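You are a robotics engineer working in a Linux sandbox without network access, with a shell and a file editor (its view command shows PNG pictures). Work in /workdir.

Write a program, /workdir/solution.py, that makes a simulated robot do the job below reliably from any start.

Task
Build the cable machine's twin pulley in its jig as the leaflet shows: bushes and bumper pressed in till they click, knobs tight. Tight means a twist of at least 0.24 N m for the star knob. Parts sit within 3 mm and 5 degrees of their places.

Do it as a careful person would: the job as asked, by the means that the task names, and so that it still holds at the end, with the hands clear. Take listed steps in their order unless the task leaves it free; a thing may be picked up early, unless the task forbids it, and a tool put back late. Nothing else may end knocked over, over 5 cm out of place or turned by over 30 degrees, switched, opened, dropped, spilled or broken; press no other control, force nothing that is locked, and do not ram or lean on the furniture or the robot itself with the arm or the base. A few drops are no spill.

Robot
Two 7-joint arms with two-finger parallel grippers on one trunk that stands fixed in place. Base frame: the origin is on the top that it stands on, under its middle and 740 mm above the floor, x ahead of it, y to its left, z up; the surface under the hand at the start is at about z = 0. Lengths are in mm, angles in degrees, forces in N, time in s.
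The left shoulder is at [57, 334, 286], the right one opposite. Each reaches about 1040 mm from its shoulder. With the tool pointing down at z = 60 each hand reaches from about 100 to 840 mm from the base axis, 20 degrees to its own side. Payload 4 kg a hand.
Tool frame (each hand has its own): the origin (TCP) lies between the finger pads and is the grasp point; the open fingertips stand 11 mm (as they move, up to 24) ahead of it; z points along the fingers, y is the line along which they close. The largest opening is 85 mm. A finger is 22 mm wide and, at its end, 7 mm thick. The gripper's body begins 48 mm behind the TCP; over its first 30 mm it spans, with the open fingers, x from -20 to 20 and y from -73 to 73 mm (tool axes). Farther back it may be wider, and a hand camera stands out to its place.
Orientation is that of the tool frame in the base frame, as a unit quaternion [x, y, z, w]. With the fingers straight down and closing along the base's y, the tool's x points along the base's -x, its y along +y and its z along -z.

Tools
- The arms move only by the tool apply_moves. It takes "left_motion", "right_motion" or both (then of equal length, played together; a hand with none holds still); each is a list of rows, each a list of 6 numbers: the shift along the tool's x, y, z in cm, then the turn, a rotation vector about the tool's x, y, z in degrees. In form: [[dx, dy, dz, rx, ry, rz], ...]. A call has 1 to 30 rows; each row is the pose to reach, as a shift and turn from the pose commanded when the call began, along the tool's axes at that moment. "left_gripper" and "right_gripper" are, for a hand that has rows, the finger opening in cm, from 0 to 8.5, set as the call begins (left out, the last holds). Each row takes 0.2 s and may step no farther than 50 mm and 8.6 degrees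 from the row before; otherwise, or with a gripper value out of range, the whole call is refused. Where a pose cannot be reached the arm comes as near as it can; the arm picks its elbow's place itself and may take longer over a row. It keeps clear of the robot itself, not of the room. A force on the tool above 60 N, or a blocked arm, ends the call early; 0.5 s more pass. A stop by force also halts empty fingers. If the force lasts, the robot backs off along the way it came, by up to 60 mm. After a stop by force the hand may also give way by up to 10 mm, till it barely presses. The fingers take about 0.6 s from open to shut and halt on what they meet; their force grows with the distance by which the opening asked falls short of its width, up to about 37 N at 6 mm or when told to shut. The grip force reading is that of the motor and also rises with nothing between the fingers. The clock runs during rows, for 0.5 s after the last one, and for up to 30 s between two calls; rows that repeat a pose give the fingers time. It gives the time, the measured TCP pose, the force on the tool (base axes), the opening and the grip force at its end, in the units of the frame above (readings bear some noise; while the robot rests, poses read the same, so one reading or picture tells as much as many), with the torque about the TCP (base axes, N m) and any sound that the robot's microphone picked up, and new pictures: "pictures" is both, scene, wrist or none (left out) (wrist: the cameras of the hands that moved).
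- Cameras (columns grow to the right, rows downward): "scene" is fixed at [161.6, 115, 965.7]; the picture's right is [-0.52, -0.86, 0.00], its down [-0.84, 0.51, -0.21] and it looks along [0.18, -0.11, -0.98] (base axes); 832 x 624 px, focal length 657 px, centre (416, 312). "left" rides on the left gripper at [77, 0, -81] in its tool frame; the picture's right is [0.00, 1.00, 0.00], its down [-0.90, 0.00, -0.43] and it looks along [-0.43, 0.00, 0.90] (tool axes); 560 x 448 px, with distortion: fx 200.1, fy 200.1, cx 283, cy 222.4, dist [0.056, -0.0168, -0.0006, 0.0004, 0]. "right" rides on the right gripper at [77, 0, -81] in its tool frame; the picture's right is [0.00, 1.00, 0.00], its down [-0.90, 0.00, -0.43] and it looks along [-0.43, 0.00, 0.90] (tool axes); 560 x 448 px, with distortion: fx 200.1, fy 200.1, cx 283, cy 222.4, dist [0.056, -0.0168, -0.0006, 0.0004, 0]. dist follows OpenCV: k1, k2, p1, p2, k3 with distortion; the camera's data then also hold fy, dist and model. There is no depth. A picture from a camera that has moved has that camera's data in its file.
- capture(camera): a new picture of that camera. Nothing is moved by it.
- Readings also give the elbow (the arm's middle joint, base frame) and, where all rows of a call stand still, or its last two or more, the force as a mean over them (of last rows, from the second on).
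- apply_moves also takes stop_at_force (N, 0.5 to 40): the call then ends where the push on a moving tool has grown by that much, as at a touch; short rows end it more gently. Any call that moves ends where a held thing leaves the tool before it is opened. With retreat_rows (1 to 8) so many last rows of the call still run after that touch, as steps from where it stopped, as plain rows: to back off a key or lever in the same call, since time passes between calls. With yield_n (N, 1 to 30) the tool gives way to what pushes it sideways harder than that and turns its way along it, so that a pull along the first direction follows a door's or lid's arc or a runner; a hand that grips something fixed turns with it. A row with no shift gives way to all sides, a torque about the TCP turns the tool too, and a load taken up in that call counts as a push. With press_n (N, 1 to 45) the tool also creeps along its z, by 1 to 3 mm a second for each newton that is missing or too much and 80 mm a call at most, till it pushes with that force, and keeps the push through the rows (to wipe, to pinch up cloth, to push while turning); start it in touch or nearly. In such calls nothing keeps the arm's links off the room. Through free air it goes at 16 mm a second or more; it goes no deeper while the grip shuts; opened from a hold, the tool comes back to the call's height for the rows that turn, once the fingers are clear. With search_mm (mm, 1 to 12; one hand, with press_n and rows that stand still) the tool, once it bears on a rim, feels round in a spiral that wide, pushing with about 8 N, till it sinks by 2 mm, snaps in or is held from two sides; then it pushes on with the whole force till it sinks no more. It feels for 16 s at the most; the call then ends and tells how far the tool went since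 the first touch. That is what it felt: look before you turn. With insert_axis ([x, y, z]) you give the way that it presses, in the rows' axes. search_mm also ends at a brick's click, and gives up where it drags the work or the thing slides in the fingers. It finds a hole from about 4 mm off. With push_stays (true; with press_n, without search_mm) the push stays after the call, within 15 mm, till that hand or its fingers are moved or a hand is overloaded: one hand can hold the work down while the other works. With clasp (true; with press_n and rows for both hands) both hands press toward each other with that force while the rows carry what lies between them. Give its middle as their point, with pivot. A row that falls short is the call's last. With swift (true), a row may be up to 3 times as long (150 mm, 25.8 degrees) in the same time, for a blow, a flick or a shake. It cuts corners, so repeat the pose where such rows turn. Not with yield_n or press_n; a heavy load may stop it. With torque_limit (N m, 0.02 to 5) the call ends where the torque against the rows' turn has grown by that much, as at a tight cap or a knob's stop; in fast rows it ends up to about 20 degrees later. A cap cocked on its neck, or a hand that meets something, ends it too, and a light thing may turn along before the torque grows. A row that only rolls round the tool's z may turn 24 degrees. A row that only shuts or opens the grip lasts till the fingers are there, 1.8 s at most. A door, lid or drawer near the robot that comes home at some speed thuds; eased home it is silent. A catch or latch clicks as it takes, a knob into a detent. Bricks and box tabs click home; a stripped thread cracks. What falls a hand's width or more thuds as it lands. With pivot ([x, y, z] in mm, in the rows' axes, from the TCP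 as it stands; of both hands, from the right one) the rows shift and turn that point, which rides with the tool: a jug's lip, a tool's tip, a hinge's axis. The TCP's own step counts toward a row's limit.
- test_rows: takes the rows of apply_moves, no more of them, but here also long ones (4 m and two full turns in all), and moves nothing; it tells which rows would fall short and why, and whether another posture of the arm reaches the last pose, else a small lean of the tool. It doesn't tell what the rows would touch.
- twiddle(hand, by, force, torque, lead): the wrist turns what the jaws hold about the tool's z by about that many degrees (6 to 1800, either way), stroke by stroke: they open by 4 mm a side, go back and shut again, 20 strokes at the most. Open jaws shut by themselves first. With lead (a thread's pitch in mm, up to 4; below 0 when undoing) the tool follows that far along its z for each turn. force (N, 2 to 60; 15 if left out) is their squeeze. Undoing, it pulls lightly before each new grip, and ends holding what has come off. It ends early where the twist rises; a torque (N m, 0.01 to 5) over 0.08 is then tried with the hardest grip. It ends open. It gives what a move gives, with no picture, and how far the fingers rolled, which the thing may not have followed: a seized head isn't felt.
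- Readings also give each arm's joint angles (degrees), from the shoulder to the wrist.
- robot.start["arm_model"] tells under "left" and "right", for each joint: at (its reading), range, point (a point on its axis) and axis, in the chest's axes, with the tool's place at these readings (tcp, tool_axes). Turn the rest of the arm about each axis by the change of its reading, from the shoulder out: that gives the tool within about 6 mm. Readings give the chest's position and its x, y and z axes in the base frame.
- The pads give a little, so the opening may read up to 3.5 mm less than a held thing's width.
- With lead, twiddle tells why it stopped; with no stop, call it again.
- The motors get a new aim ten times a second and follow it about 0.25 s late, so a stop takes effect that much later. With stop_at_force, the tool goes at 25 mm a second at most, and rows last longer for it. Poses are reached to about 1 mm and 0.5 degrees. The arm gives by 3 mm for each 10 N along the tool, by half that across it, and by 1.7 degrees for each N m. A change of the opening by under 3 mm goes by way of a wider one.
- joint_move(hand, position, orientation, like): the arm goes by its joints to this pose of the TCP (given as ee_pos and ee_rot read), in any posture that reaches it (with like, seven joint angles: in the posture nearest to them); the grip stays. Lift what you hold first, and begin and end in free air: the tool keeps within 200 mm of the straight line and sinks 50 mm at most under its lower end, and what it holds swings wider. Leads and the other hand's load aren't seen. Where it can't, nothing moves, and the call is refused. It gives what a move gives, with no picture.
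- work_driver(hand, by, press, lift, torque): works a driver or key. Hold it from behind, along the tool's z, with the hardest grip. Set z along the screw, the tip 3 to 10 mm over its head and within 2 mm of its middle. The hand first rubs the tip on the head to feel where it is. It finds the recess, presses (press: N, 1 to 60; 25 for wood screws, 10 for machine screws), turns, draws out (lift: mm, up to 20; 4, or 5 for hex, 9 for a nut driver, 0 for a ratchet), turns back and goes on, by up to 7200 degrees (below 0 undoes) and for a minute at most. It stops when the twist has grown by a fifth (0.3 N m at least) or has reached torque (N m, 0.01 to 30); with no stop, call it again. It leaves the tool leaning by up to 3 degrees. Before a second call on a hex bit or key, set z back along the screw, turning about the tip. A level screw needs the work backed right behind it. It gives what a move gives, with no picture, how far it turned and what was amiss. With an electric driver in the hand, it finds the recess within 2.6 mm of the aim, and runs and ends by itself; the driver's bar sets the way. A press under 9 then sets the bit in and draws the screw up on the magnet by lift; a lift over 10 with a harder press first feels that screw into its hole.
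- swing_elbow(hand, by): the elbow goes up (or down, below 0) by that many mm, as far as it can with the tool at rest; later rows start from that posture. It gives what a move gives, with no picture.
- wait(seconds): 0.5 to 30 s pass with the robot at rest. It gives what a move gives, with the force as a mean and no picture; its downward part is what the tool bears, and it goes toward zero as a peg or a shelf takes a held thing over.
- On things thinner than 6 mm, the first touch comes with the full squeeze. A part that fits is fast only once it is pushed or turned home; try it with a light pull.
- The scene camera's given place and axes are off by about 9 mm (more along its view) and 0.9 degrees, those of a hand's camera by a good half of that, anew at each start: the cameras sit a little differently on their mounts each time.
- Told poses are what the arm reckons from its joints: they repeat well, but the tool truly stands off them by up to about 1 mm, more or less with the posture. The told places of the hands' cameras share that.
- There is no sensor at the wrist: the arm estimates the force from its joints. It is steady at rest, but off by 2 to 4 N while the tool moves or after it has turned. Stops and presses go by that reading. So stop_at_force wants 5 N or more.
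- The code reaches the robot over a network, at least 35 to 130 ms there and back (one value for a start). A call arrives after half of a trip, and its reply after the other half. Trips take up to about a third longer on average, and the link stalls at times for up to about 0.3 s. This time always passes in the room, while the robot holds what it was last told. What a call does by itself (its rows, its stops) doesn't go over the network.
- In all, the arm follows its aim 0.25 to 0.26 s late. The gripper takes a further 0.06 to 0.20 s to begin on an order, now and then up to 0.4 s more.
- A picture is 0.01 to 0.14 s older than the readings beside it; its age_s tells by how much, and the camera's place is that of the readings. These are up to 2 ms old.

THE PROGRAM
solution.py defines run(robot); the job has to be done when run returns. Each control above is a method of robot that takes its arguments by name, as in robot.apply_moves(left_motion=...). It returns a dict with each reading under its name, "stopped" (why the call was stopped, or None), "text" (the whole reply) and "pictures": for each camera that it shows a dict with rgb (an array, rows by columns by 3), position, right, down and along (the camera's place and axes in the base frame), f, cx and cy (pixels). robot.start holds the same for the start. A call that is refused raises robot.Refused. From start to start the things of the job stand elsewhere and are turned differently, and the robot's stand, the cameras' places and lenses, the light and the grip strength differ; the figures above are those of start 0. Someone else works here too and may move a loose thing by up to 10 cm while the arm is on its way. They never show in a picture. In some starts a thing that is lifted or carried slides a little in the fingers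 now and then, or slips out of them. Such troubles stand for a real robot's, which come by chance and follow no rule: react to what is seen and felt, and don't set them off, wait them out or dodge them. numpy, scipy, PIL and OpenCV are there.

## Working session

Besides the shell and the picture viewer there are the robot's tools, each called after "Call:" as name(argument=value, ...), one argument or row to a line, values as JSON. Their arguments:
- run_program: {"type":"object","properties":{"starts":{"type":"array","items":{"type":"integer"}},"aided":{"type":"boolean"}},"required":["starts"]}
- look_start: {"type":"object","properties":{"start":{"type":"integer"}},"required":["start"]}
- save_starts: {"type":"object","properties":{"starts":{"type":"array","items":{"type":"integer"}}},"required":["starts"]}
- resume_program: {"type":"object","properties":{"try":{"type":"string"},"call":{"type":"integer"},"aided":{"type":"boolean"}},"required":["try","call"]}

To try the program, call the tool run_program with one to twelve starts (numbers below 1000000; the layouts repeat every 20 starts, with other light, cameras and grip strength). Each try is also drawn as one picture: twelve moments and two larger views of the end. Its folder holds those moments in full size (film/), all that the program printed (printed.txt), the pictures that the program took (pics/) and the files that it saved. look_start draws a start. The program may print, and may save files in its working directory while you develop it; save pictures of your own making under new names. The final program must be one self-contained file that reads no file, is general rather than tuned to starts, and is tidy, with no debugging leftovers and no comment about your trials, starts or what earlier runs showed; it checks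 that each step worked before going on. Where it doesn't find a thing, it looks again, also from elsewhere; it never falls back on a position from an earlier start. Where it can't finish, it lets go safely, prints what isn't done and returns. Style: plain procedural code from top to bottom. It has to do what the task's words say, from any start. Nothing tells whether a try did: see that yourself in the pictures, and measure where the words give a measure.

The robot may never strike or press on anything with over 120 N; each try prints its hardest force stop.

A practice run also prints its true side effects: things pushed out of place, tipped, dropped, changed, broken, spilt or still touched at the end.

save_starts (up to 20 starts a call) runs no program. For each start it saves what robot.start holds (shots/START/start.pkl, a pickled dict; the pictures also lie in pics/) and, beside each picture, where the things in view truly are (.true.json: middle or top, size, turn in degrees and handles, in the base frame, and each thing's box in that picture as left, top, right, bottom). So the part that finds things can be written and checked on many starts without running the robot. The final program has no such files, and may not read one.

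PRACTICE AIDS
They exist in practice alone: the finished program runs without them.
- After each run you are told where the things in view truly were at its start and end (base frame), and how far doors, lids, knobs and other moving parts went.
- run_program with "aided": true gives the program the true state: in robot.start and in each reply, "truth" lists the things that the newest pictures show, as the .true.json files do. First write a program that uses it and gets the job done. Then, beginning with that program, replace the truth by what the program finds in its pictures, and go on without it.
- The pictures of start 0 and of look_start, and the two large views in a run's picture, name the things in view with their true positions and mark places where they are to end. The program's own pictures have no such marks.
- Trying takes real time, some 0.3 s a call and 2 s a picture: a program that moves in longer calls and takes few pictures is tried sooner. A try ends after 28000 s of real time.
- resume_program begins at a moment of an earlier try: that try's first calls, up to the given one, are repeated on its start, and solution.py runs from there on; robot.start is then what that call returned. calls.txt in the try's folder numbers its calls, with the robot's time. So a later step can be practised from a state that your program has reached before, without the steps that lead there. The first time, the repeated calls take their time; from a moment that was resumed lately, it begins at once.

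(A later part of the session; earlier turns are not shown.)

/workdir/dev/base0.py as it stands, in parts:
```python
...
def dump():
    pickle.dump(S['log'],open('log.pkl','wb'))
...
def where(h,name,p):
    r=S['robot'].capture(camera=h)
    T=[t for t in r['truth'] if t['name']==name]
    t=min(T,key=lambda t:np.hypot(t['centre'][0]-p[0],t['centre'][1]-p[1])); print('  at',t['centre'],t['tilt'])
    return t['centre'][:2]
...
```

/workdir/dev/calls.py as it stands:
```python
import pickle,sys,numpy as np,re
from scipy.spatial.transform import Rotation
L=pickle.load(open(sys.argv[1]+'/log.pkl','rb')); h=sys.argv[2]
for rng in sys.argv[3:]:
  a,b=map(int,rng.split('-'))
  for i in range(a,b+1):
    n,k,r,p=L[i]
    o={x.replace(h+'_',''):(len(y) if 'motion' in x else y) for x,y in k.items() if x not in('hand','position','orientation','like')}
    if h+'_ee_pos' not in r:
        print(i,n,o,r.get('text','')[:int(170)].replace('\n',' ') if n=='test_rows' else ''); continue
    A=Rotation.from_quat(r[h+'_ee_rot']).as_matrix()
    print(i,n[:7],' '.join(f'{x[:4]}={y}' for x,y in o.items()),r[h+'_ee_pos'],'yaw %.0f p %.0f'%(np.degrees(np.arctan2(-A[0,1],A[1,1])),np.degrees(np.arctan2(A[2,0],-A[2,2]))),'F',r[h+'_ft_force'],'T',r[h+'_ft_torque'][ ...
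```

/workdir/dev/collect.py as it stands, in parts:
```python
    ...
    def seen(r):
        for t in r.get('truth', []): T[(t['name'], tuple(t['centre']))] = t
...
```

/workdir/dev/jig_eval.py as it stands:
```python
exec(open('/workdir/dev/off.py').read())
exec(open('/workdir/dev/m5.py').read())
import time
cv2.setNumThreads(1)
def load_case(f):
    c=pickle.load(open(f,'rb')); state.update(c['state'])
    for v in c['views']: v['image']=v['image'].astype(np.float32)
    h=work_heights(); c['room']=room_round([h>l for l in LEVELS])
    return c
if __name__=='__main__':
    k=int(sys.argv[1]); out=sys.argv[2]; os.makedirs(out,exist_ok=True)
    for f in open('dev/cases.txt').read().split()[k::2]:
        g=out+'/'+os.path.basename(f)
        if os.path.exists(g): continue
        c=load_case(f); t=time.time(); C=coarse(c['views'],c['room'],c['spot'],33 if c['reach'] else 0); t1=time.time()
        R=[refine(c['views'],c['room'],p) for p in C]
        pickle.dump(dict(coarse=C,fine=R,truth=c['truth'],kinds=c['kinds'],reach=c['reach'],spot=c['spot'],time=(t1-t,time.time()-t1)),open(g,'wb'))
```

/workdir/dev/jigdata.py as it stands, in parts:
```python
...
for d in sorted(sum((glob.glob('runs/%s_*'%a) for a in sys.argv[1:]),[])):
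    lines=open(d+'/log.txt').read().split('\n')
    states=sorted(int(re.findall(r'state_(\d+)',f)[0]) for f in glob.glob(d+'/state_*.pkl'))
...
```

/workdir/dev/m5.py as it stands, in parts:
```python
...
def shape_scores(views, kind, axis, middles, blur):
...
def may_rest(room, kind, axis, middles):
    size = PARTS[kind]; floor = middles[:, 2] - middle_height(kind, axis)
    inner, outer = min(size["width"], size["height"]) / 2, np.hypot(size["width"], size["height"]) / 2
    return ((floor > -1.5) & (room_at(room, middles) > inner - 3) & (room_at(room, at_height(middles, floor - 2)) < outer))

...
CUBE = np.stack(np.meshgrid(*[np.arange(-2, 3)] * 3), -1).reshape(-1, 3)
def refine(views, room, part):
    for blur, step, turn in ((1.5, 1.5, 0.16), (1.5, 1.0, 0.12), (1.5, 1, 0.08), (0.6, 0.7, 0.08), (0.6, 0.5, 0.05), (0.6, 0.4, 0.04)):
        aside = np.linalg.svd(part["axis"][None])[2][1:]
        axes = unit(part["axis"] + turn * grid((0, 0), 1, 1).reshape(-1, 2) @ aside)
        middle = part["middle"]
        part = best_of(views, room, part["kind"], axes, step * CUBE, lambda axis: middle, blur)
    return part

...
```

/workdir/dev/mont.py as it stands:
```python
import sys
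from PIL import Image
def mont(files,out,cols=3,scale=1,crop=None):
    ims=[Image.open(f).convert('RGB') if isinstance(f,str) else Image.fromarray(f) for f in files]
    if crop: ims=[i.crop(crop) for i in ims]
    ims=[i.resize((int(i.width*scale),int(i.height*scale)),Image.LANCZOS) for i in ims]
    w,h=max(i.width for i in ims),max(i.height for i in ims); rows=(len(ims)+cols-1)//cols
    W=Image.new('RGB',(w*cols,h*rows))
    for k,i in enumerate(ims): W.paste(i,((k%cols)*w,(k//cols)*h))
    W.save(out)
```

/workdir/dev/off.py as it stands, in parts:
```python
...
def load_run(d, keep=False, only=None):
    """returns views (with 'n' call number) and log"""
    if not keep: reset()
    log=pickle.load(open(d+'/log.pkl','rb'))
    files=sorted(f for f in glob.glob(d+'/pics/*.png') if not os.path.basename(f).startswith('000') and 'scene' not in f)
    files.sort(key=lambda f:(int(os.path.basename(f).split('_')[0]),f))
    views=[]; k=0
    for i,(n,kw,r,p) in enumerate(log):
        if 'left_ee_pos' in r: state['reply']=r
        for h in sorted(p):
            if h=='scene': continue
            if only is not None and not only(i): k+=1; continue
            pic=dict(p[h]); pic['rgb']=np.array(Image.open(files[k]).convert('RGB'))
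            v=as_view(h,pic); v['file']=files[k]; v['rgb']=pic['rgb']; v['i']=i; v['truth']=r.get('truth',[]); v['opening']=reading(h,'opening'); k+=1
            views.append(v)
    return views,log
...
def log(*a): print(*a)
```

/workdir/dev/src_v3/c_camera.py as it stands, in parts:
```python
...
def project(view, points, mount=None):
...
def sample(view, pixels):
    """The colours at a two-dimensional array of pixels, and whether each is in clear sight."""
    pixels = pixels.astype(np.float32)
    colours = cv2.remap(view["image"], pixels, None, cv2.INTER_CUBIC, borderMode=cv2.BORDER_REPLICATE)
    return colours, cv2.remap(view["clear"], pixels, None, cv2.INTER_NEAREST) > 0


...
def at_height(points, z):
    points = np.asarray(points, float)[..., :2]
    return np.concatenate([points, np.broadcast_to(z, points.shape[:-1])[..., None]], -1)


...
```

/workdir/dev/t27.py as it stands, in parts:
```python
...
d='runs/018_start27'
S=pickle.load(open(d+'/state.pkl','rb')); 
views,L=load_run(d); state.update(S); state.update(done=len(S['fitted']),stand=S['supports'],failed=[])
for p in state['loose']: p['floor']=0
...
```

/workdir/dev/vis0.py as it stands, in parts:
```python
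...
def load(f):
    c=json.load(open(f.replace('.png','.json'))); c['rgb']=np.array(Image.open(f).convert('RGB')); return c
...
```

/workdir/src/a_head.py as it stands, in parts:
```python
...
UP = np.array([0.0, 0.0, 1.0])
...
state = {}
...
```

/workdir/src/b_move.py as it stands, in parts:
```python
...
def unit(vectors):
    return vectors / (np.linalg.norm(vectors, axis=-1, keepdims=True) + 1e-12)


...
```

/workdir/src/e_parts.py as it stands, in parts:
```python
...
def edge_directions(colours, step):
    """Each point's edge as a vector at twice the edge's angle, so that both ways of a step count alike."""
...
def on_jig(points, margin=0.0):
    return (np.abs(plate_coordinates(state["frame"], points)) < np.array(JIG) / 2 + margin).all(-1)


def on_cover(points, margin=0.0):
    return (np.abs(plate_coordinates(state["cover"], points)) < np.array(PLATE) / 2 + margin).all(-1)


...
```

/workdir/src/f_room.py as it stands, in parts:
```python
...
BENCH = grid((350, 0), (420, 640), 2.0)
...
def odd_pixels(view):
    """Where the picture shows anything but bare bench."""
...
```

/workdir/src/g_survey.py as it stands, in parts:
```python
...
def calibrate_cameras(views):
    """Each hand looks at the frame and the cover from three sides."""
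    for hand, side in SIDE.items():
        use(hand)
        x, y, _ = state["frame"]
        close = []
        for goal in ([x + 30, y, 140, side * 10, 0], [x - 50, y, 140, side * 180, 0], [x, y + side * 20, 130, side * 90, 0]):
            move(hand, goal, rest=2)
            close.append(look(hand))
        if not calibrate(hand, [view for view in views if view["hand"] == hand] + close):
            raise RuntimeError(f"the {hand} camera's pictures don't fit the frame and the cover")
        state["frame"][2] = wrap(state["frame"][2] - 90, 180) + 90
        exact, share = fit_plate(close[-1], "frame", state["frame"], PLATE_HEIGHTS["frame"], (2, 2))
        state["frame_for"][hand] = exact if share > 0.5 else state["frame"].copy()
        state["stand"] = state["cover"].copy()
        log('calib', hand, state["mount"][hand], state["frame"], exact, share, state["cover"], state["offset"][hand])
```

```bash
cd /workdir; python3 dev/calls.py runs/023_start0 right 306-312 | cut -c1-120; python3 dev/calls.py runs/023_start8 right 428-436 | cut -c1-120; python3 - <<'E'
exec(open('/workdir/dev/off.py').read())
ims=[]
for f in ('runs/023_start0/state_262.pkl','runs/023_start0/state_408.pkl'):
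    S=pickle.load(open(f,'rb'))
    ims.append(np.dstack([S['leaflets']/268*255, S['clutter']*160, S['first_clutter']*200]).astype(np.uint8)[::-1,::-1])
Image.fromarray(np.hstack(ims)).save('v/m.png')
E
```

```text
306 capture {'camera': 'left'} 
307 apply_m left=6 [340.0, -620.2, 364.5] yaw -120 p 0 F [-0.3, -1.5, 1.1] T -0.11 w 60.0  
308 joint_m  [339.9, -620.2, 364.6] yaw -120 p 0 F [-0.6, -1.5, 1.0] T -0.12 w 60.0  
309 joint_m  [329.6, -60.3, 330.4] yaw -90 p 0 F [-1.5, -1.1, 1.6] T -0.16 w 60.0  
310 test_rows {'motion': 7} every row is in reach
311 apply_m moti=21 grip=6.0 [574.0, -632.7, 108.9] yaw -100 p 0 F [-1.2, -0.8, 2.1] T -0.09 w 60.0  
312 capture {'camera': 'right'} 
428 test_rows {'left_motion': 2} every row is in reach
429 apply_m left=14 left=6.0 [340.2, -620.2, 365.1] yaw -120 p -0 F [-4.3, -2.3, 1.8] T -0.4 w 60.3  
430 capture {'camera': 'left'} 
431 apply_m left=6 [340.2, -620.2, 365.2] yaw -120 p -0 F [-3.7, -2.9, -0.1] T -0.45 w 60.3  
432 joint_m  [340.2, -620.2, 365.1] yaw -120 p -0 F [-3.6, -2.5, 0.5] T -0.33 w 60.3  
433 joint_m  [329.2, -59.7, 330.0] yaw -90 p -0 F [-2.1, -2.4, 0.1] T -0.33 w 60.0  
434 test_rows {'motion': 7} every row is in reach
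435 apply_m moti=21 grip=6.0 [529.1, -634.7, 106.7] yaw 167 p -0 F [-4.4, -3.9, 0.4] T -0.65 w 60.0  
436 capture {'camera': 'right'} 
```

View /workdir/v/m.png

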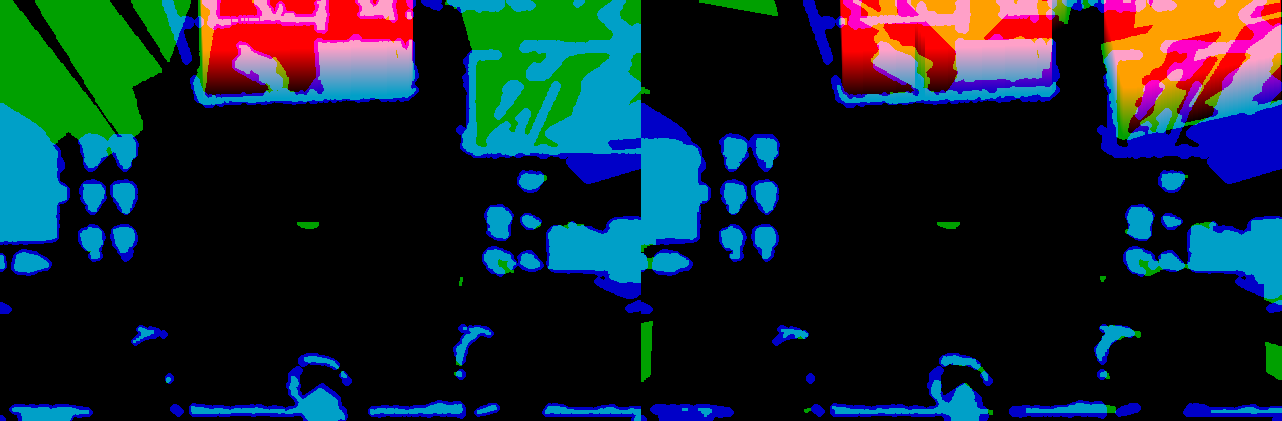

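```bash
cd /workdir; cat > dev/t_leaf.py <<'E'
exec(open('/workdir/dev/off.py').read())
cv2.setNumThreads(1)
import re
out=[]
for d in sorted(glob.glob('runs/018*')+glob.glob('runs/023*')+glob.glob('runs/017*')):
    S=pickle.load(open(d+'/state.pkl','rb'))
    if not S.get('frame_for'): continue
    L=pickle.load(open(d+'/log.pkl','rb')); caps=[i for i,l in enumerate(L) if l[3]]
    txt=open(d+'/log.txt').read(); sv=[int(x) for x in re.findall(r'\[(\d+)\] survey',txt)][:1]
    for name,idx in [('first',caps[2:10])]+[('survey',[i for i in caps if i<=n][-8:]) for n in sv]:
        V,_=load_run(d,only=lambda i:i in idx); state.update(S); state['cover']=S.get('stand',S.get('supports'))
        odd, warmth, count = 0, 0.0, 0
        for view in V:
            pixels = project(view, at_height(BENCH, 2.0)).astype(np.float32)
            colours, clear = sample(view, pixels)
            odd = odd + cv2.remap(odd_pixels(view), pixels, None, cv2.INTER_NEAREST) * clear
            warmth = warmth + np.clip((colours[..., 0] - colours[..., 2]) / (colours.mean(-1) + 0.05), 0, 0.12) * clear
            count = count + clear
        out.append(dict(name=d[5:]+name[0],odd=odd.astype(np.uint8),warmth=(warmth/np.maximum(count,1)).astype(np.float32),count=count.astype(np.uint8),frame=S['frame'],cover=state['cover']))
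pickle.dump(out,open('dev/leaf.pkl','wb'))
for o in out:
    x,y=o['frame'][:2]; box=(np.abs(BENCH-[x+220,y-440])<[50,60]).all(-1); bench=(np.abs(BENCH-[x-100,y-150])<[50,100]).all(-1)
    print(o['name'].replace('start',''),'%.3f/%.3f'%(np.median(o['warmth'][box]),np.median(o['warmth'][bench])),end=' | ')
E
python3 dev/t_leaf.py; ls dev/e2 | wc -l
```

```text
017_1f 0.089/0.001 | 017_1s 0.000/0.001 | 017_17f 0.080/0.001 | 017_17s 0.080/0.000 | 017_18f 0.081/0.001 | 017_19f 0.082/0.002 | 017_2f 0.080/0.001 | 017_2s 0.000/0.001 | 017_3f 0.086/0.005 | 017_3s 0.000/0.002 | 017_5f 0.090/0.001 | 017_5s 0.091/0.001 | 017_9f 0.083/0.000 | 017_9s 0.083/0.000 | 018_20f 0.086/0.005 | 018_20s 0.093/0.004 | 018_21f 0.076/0.001 | 018_22f 0.076/0.002 | 018_22s 0.076/0.001 | 018_23f 0.085/0.003 | 018_23s 0.000/0.002 | 018_24f 0.089/0.005 | 018_24s 0.000/0.007 | 018_25f 0.070/0.000 | 018_26f 0.082/0.000 | 018_27f 0.087/0.001 | 018_28f 0.092/0.001 | 018_28s 0.000/0.001 | 023_0f 0.085/0.006 | 023_0s 0.000/0.008 | 023_1f 0.089/0.002 | 023_1s 0.096/0.002 | 023_10f 0.077/0.001 | 023_10s 0.000/0.001 | 023_11f 0.099/0.004 | 023_11s 0.100/0.003 | 023_2f 0.082/0.001 | 023_2s 0.083/0.001 | 023_3f 0.086/0.006 | 023_3s 0.089/0.004 | 023_4f 0.077/0.003 | 023_4s 0.000/0.002 | 023_5f 0.091/0.001 | 023_5s 0.000/0.001 | 023_6f 0.090/0.003 | 023_6s 0.000/0.003 | 023_7f 0.068/0.000 | 023_7s 0.000/0.000 | 023_8f 0.094/0.001 | 023_8s 0.093/0.001 | 023_9f 0.079/0.000 | 023_9s 0.079/0.000 | 8
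```

```bash
cd /workdir; cat > dev/t_leaf2.py <<'E'
exec(open('/workdir/dev/off.py').read())
O=[o for o in pickle.load(open('dev/leaf.pkl','rb')) if o['name'].endswith('f')]
for thr in (0.06,0.045,0.035):
    R=[]
    for o in O:
        state['frame']=o['frame']; state['cover']=o['cover']; x,y=o['frame'][:2]
        known = on_jig(BENCH, 7) | on_cover(BENCH, 12)
        paper = (ndimage.uniform_filter(o['warmth'], 3) > thr) & ~known & (BENCH[..., 0] > x)
        labels, _ = ndimage.label(ndimage.binary_opening(ndimage.binary_closing(paper, np.ones((3, 3))), np.ones((11, 11))))
        sizes = np.bincount(labels.ravel()); m=np.maximum.accumulate((labels > 0) & (sizes[labels] > 2500), axis=0)
        edge=np.where(m.any(0),BENCH[m.argmax(0),0,0]-x,999); ys=BENCH[0,:,1]-y
        tap=(ys<-345)&(ys>-480); mid=np.abs(ys)<90
        R.append([edge[tap].max(),edge[tap].min(),ys[(edge<200)&(ys<-290)].max() if ((edge<200)&(ys<-290)).any() else 0,edge[mid].max()-edge[mid].min(),edge[mid].min(),(edge[ys>350]<900).sum()])
    R=np.array(R); print(thr,'min',R.min(0).round(),'med',np.median(R,0).round(),'max',R.max(0).round()); print('   tapmax',np.sort(R[:,0])[-6:].round(),'midspread',np.sort(R[:,3])[-6:].round())
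E
python3 dev/t_leaf2.py
```

```text
0.06 min [  94.   93. -314.    0.  168.    0.] med [  98.   95. -312.    6.  191.    0.] max [ 164.   97. -309.   66.  209.   10.]
   tapmax [120. 134. 149. 149. 152. 164.] midspread [14. 16. 38. 58. 62. 66.]
0.045 min [  93.   92. -313.    0.  168.    0.] med [  96.   94. -311.    4.  189.    0.] max [ 134.   95. -309.   38.  209.   19.]
   tapmax [ 99. 100. 106. 111. 127. 134.] midspread [14. 14. 14. 16. 38. 38.]
0.035 min [  92.   92. -312.    0.  166.    0.] med [  95.   93. -310.    6.  189.    0.] max [  98.   95. -309.   16.  209.   46.]
   tapmax [96. 96. 97. 97. 97. 98.] midspread [12. 14. 14. 14. 14. 16.]
```

```bash
cd /workdir
sleep 500; ls dev/e2 | wc -l; cat /tmp/e2.log
```

```text
113
```

```bash
cd /workdir; while pgrep -f jig_eval >/dev/null; do sleep 5; done; ls dev/e2 | wc -l; python3 dev/jig_show.py dev/e2
```

```text
184
bumper good: [0.51, 0.57, 0.58, 0.62, 0.66]
   false: [(0.24, '6_1139'), (0.23, '4_1075'), (0.08, '6_1119'), (0.07, '6_1109')]
bush good: [0.47, 0.51, 0.59, 0.6, 0.62, 0.63, 0.63, 0.65, 0.66]
   false: [(0.35, '0_0328'), (0.31, '0_0338'), (0.21, '0_0348'), (0.03, '6_0248')]
   0.39 0_0262 z14 t97 d[-1, 0, 0] dt1
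   0.43 0_0338 z14 t97 d[0, 0, 0] dt4
   0.41 1_0322 z13 t95 d[-1, 0, 0] dt0
   0.40 6_0278 z31 t0 d[-2, 2, -1] dt13
   0.43 6_0383 z11 t80 d[0, 0, -1] dt1
   0.44 6_0416 z11 t80 d[1, 1, 0] dt6
guard good: [0.53, 0.55, 0.55, 0.57, 0.58, 0.61, 0.62, 0.62, 0.63, 0.64, 0.64, 0.65, 0.66, 0.68, 0.7, 0.72]
   false: [(0.32, '7_0804'), (0.25, '9_0653'), (0.1, '9_0663'), (0.07, '7_0814')]
knob good: [0.51, 0.52, 0.54, 0.55, 0.55, 0.56, 0.56, 0.59, 0.59, 0.6, 0.61]
   false: [(0.3, '11_0772'), (0.28, '4_0484'), (0.27, '4_0464'), (0.2, '4_0474')]
   0.43 11_0835 z16 t90 d[-1, 0, 0] dt1
   0.42 4_0606 z16 t90 d[0, -1, 0] dt0
   0.40 4_0815 z16 t90 d[1, -1, -1] dt0
   0.33 6_0746 z16 t90 d[0, 4, 0] dt12
   0.44 9_0932 z16 t90 d[-1, 0, -1] dt7
   0.39 9_0964 z16 t90 d[1, 0, -2] dt2
   0.43 9_1104 z16 t90 d[1, 0, -2] dt0
long spacer good: [0.52, 0.53, 0.56, 0.58]
   false: [(0.34, '5_0470'), (0.34, '5_0446'), (0.32, '5_0458'), (0.25, '5_0502')]
   0.38 4_0266 z8 t90 d[3, 1, 0] dt2
   0.38 7_0292 z11 t99 d[-1, 1, -1] dt3
short spacer good: [0.53, 0.58, 0.6, 0.61, 0.62, 0.65, 0.68, 0.7]
   false: [(0.44, '11_0210'), (0.4, '2_0112'), (0.4, '11_0190'), (0.38, '5_0129')]
   0.54 2_0134 z15 t0 d[-2, -4, -1] dt24
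   0.34 3_0087 z10 t90 d[0, 0, 1] dt3
   0.00 5_0107 none T[330.0, -63.0, 15.0] tilt 0
wheel good: [0.57, 0.63, 0.63, 0.64, 0.64, 0.64, 0.66, 0.67]
   false: [(0.68, '9_0335'), (0.66, '2_0264'), (0.35, '8_0236'), (0.33, '8_0523')]
   0.26 8_0479 z30 t0 d[1, -4, 12] dt26
```

```bash
cd /workdir; cat > dev/t_m5.py <<'E'
exec(open('/workdir/dev/jig_eval.py').read().split("if __name__")[0])
for name,axis in (('5_0107',UP),('2_0134',UP),('6_0278',UP),('8_0469',np.array([0,-np.sin(.576),np.cos(.576)]))):
    f=glob.glob('dev/jig/*_start%s.pkl'%name)[0]; c=load_case(f); e=pickle.load(open('dev/e2/'+os.path.basename(f),'rb')); k=c['kinds'][0]
    m=np.array(c['truth']['centre'],float); M=m+0.7*CUBE
    print(name,'spot',c['spot'].round(),'at truth: blur %.2f sharp %.2f'%(shape_scores(c['views'],k,axis,M,1.5).max(),shape_scores(c['views'],k,axis,M,0.6).max()),'may',may_rest(c['room'],k,axis,M).mean(),'coarse',[(round(p['score'],2),int(np.linalg.norm(p['middle']-m))) for p in e['coarse'][::3]])
    p=refine(c['views'],c['room'],dict(kind=k,axis=axis,middle=m)); print('   refined from truth',round(p['score'],2),(p['middle']-m).round(1),p['axis'])
E
python3 dev/t_m5.py; python3 dev/jig_draw.py dev/e2 0_0328 7_0804 2_0112 11_0190 5_0129 9_0335 5_0470 11_0772 >/dev/null
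```

```text
5_0107 spot [ 324. -124.] at truth: blur 0.59 sharp 0.57 may 1.0 coarse [(0.41, 76), (0.33, 60), (0.32, 48), (0.3, 48), (0.29, 95), (0.28, 34), (0.28, 47)]
   refined from truth 0.59 [0.2 0.6 0.5] [-0.05 -0.14  0.99]
2_0134 spot [275.  43.] at truth: blur 0.48 sharp 0.46 may 1.0 coarse [(0.56, 3), (0.5, 6), (0.34, 47), (0.31, 8), (0.3, 37), (0.29, 66), (0.28, 69)]
   refined from truth 0.54 [-1.8 -4.  -0.2] [0.28 0.38 0.88]
6_0278 spot [487. -54.] at truth: blur 0.54 sharp 0.53 may 1.0 coarse [(0.3, 16), (0.21, 15), (0.18, 14), (0.14, 20), (0.11, 16), (0.08, 12), (0.06, 17)]
   refined from truth 0.53 [1.2 0.4 0.3] [0.01 0.   1.  ]
8_0469 spot [325. -75.] at truth: blur 0.61 sharp 0.56 may 1.0 coarse [(0.49, 4), (0.46, 12), (0.39, 1), (0.31, 61), (0.28, 20), (0.27, 17), (0.26, 60)]
   refined from truth 0.57 [ 0.1  0.7 -1.3] [-0.03 -0.57  0.82]
```

View /workdir/v/m.png

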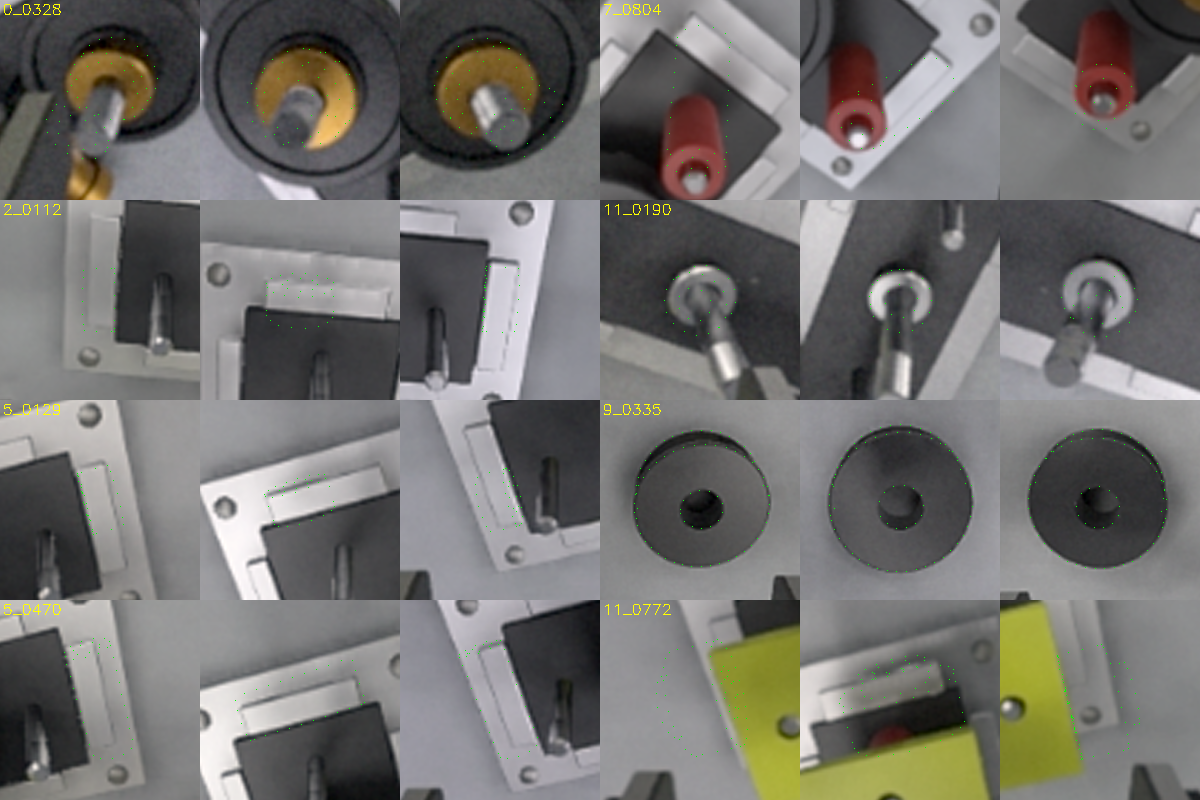

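```bash
cd /workdir
cat > dev/t_ring.py <<'E'
exec(open('/workdir/dev/jig_eval.py').read().split("if __name__")[0])
for g in sorted(glob.glob('dev/e2/*.pkl')):
    e=pickle.load(open(g,'rb'))
    if e['kinds']!=['wheel']: continue
    p=max(e['fine'],key=lambda p:p['score'])
    if p['score']<0.55: continue
    c=load_case('dev/jig/'+os.path.basename(g)); a=p['axis']*np.sign(p['axis'][2]); u,w=np.linalg.svd(a[None])[2][1:]
    r=np.arange(8,30,1.0); t=np.linspace(0,6.28,90)[:,None,None]; out=np.cos(t)*u+np.sin(t)*w; P=p['middle']+10*a+r[:,None]*out; s=0
    for v in c['views']:
        E=edge_directions(v['image'],1.0).astype(np.float32); px=project(v,P); d=unit(project(v,P+0.1*np.cross(a,out))-px); seen=cv2.remap(E,px.astype(np.float32),None,1)
        s=s+(seen[...,0]*(d[...,0]**2-d[...,1]**2)*-1+seen[...,1]*2*d[...,0]*d[...,1]*-1*-1*-1*1).mean(0)*0+(seen[...,0]*(d[...,0]**2-d[...,1]**2)-seen[...,1]*2*d[...,0]*d[...,1]).mean(0)/3
    print(os.path.basename(g)[9:-4].ljust(8),str(e['truth'] and e['truth']['tilt']).ljust(4),' '.join('%2d'%(100*x) for x in s))
print(' '*13,' '.join('%2d'%x for x in r))
E
python3 dev/t_ring.py
```

```text
0_0158   0    22 42 54 41 19 22 32 26 24 14  1 -2  0 12 29 34 31 48 42 42 61 64
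10_0131  175  42 53 44 17  1 -1  0 -1  0  0  1  1  0  0  1  0  0  0 13 41 60 60
2_0264   None 33 57 49 14  0 -1  0  0 -1 -1  0  0  0  0  0  0 -1  0  3 29 58 64
2_0274   180  29 58 50 17  1  0  0  0  1  1  1  3  2  2  2  2  1  1  5 27 58 65
2_0420   157  67 80 68 30  8  2  0  0 -1 -1  0  0  0  0  0  1  2  6 21 44 60 57
8_0278   0    33 50 52 36 29 26 33 34 21  7  2  0  1 10 28 39 38 49 44 42 60 63
8_0318   0    35 46 44 35 25 27 30 26 22 11  1 -1  3 18 34 34 35 47 48 54 63 61
8_0469   33   44 57 53 38 29 36 37 30 32 22  9  5  7 13 29 41 41 48 46 44 61 63
9_0335   None 27 62 50 11  0  0  0  0  0  0  0 -1 -1 -2 -1  0 -1 -1  5 28 59 67
9_0345   180  28 57 50 13  0  0  1  2  0  0  1  1  1  0  1  2  3  1  6 29 60 66
               8  9 10 11 12 13 14 15 16 17 18 19 20 21 22 23 24 25 26 27 28 29
```

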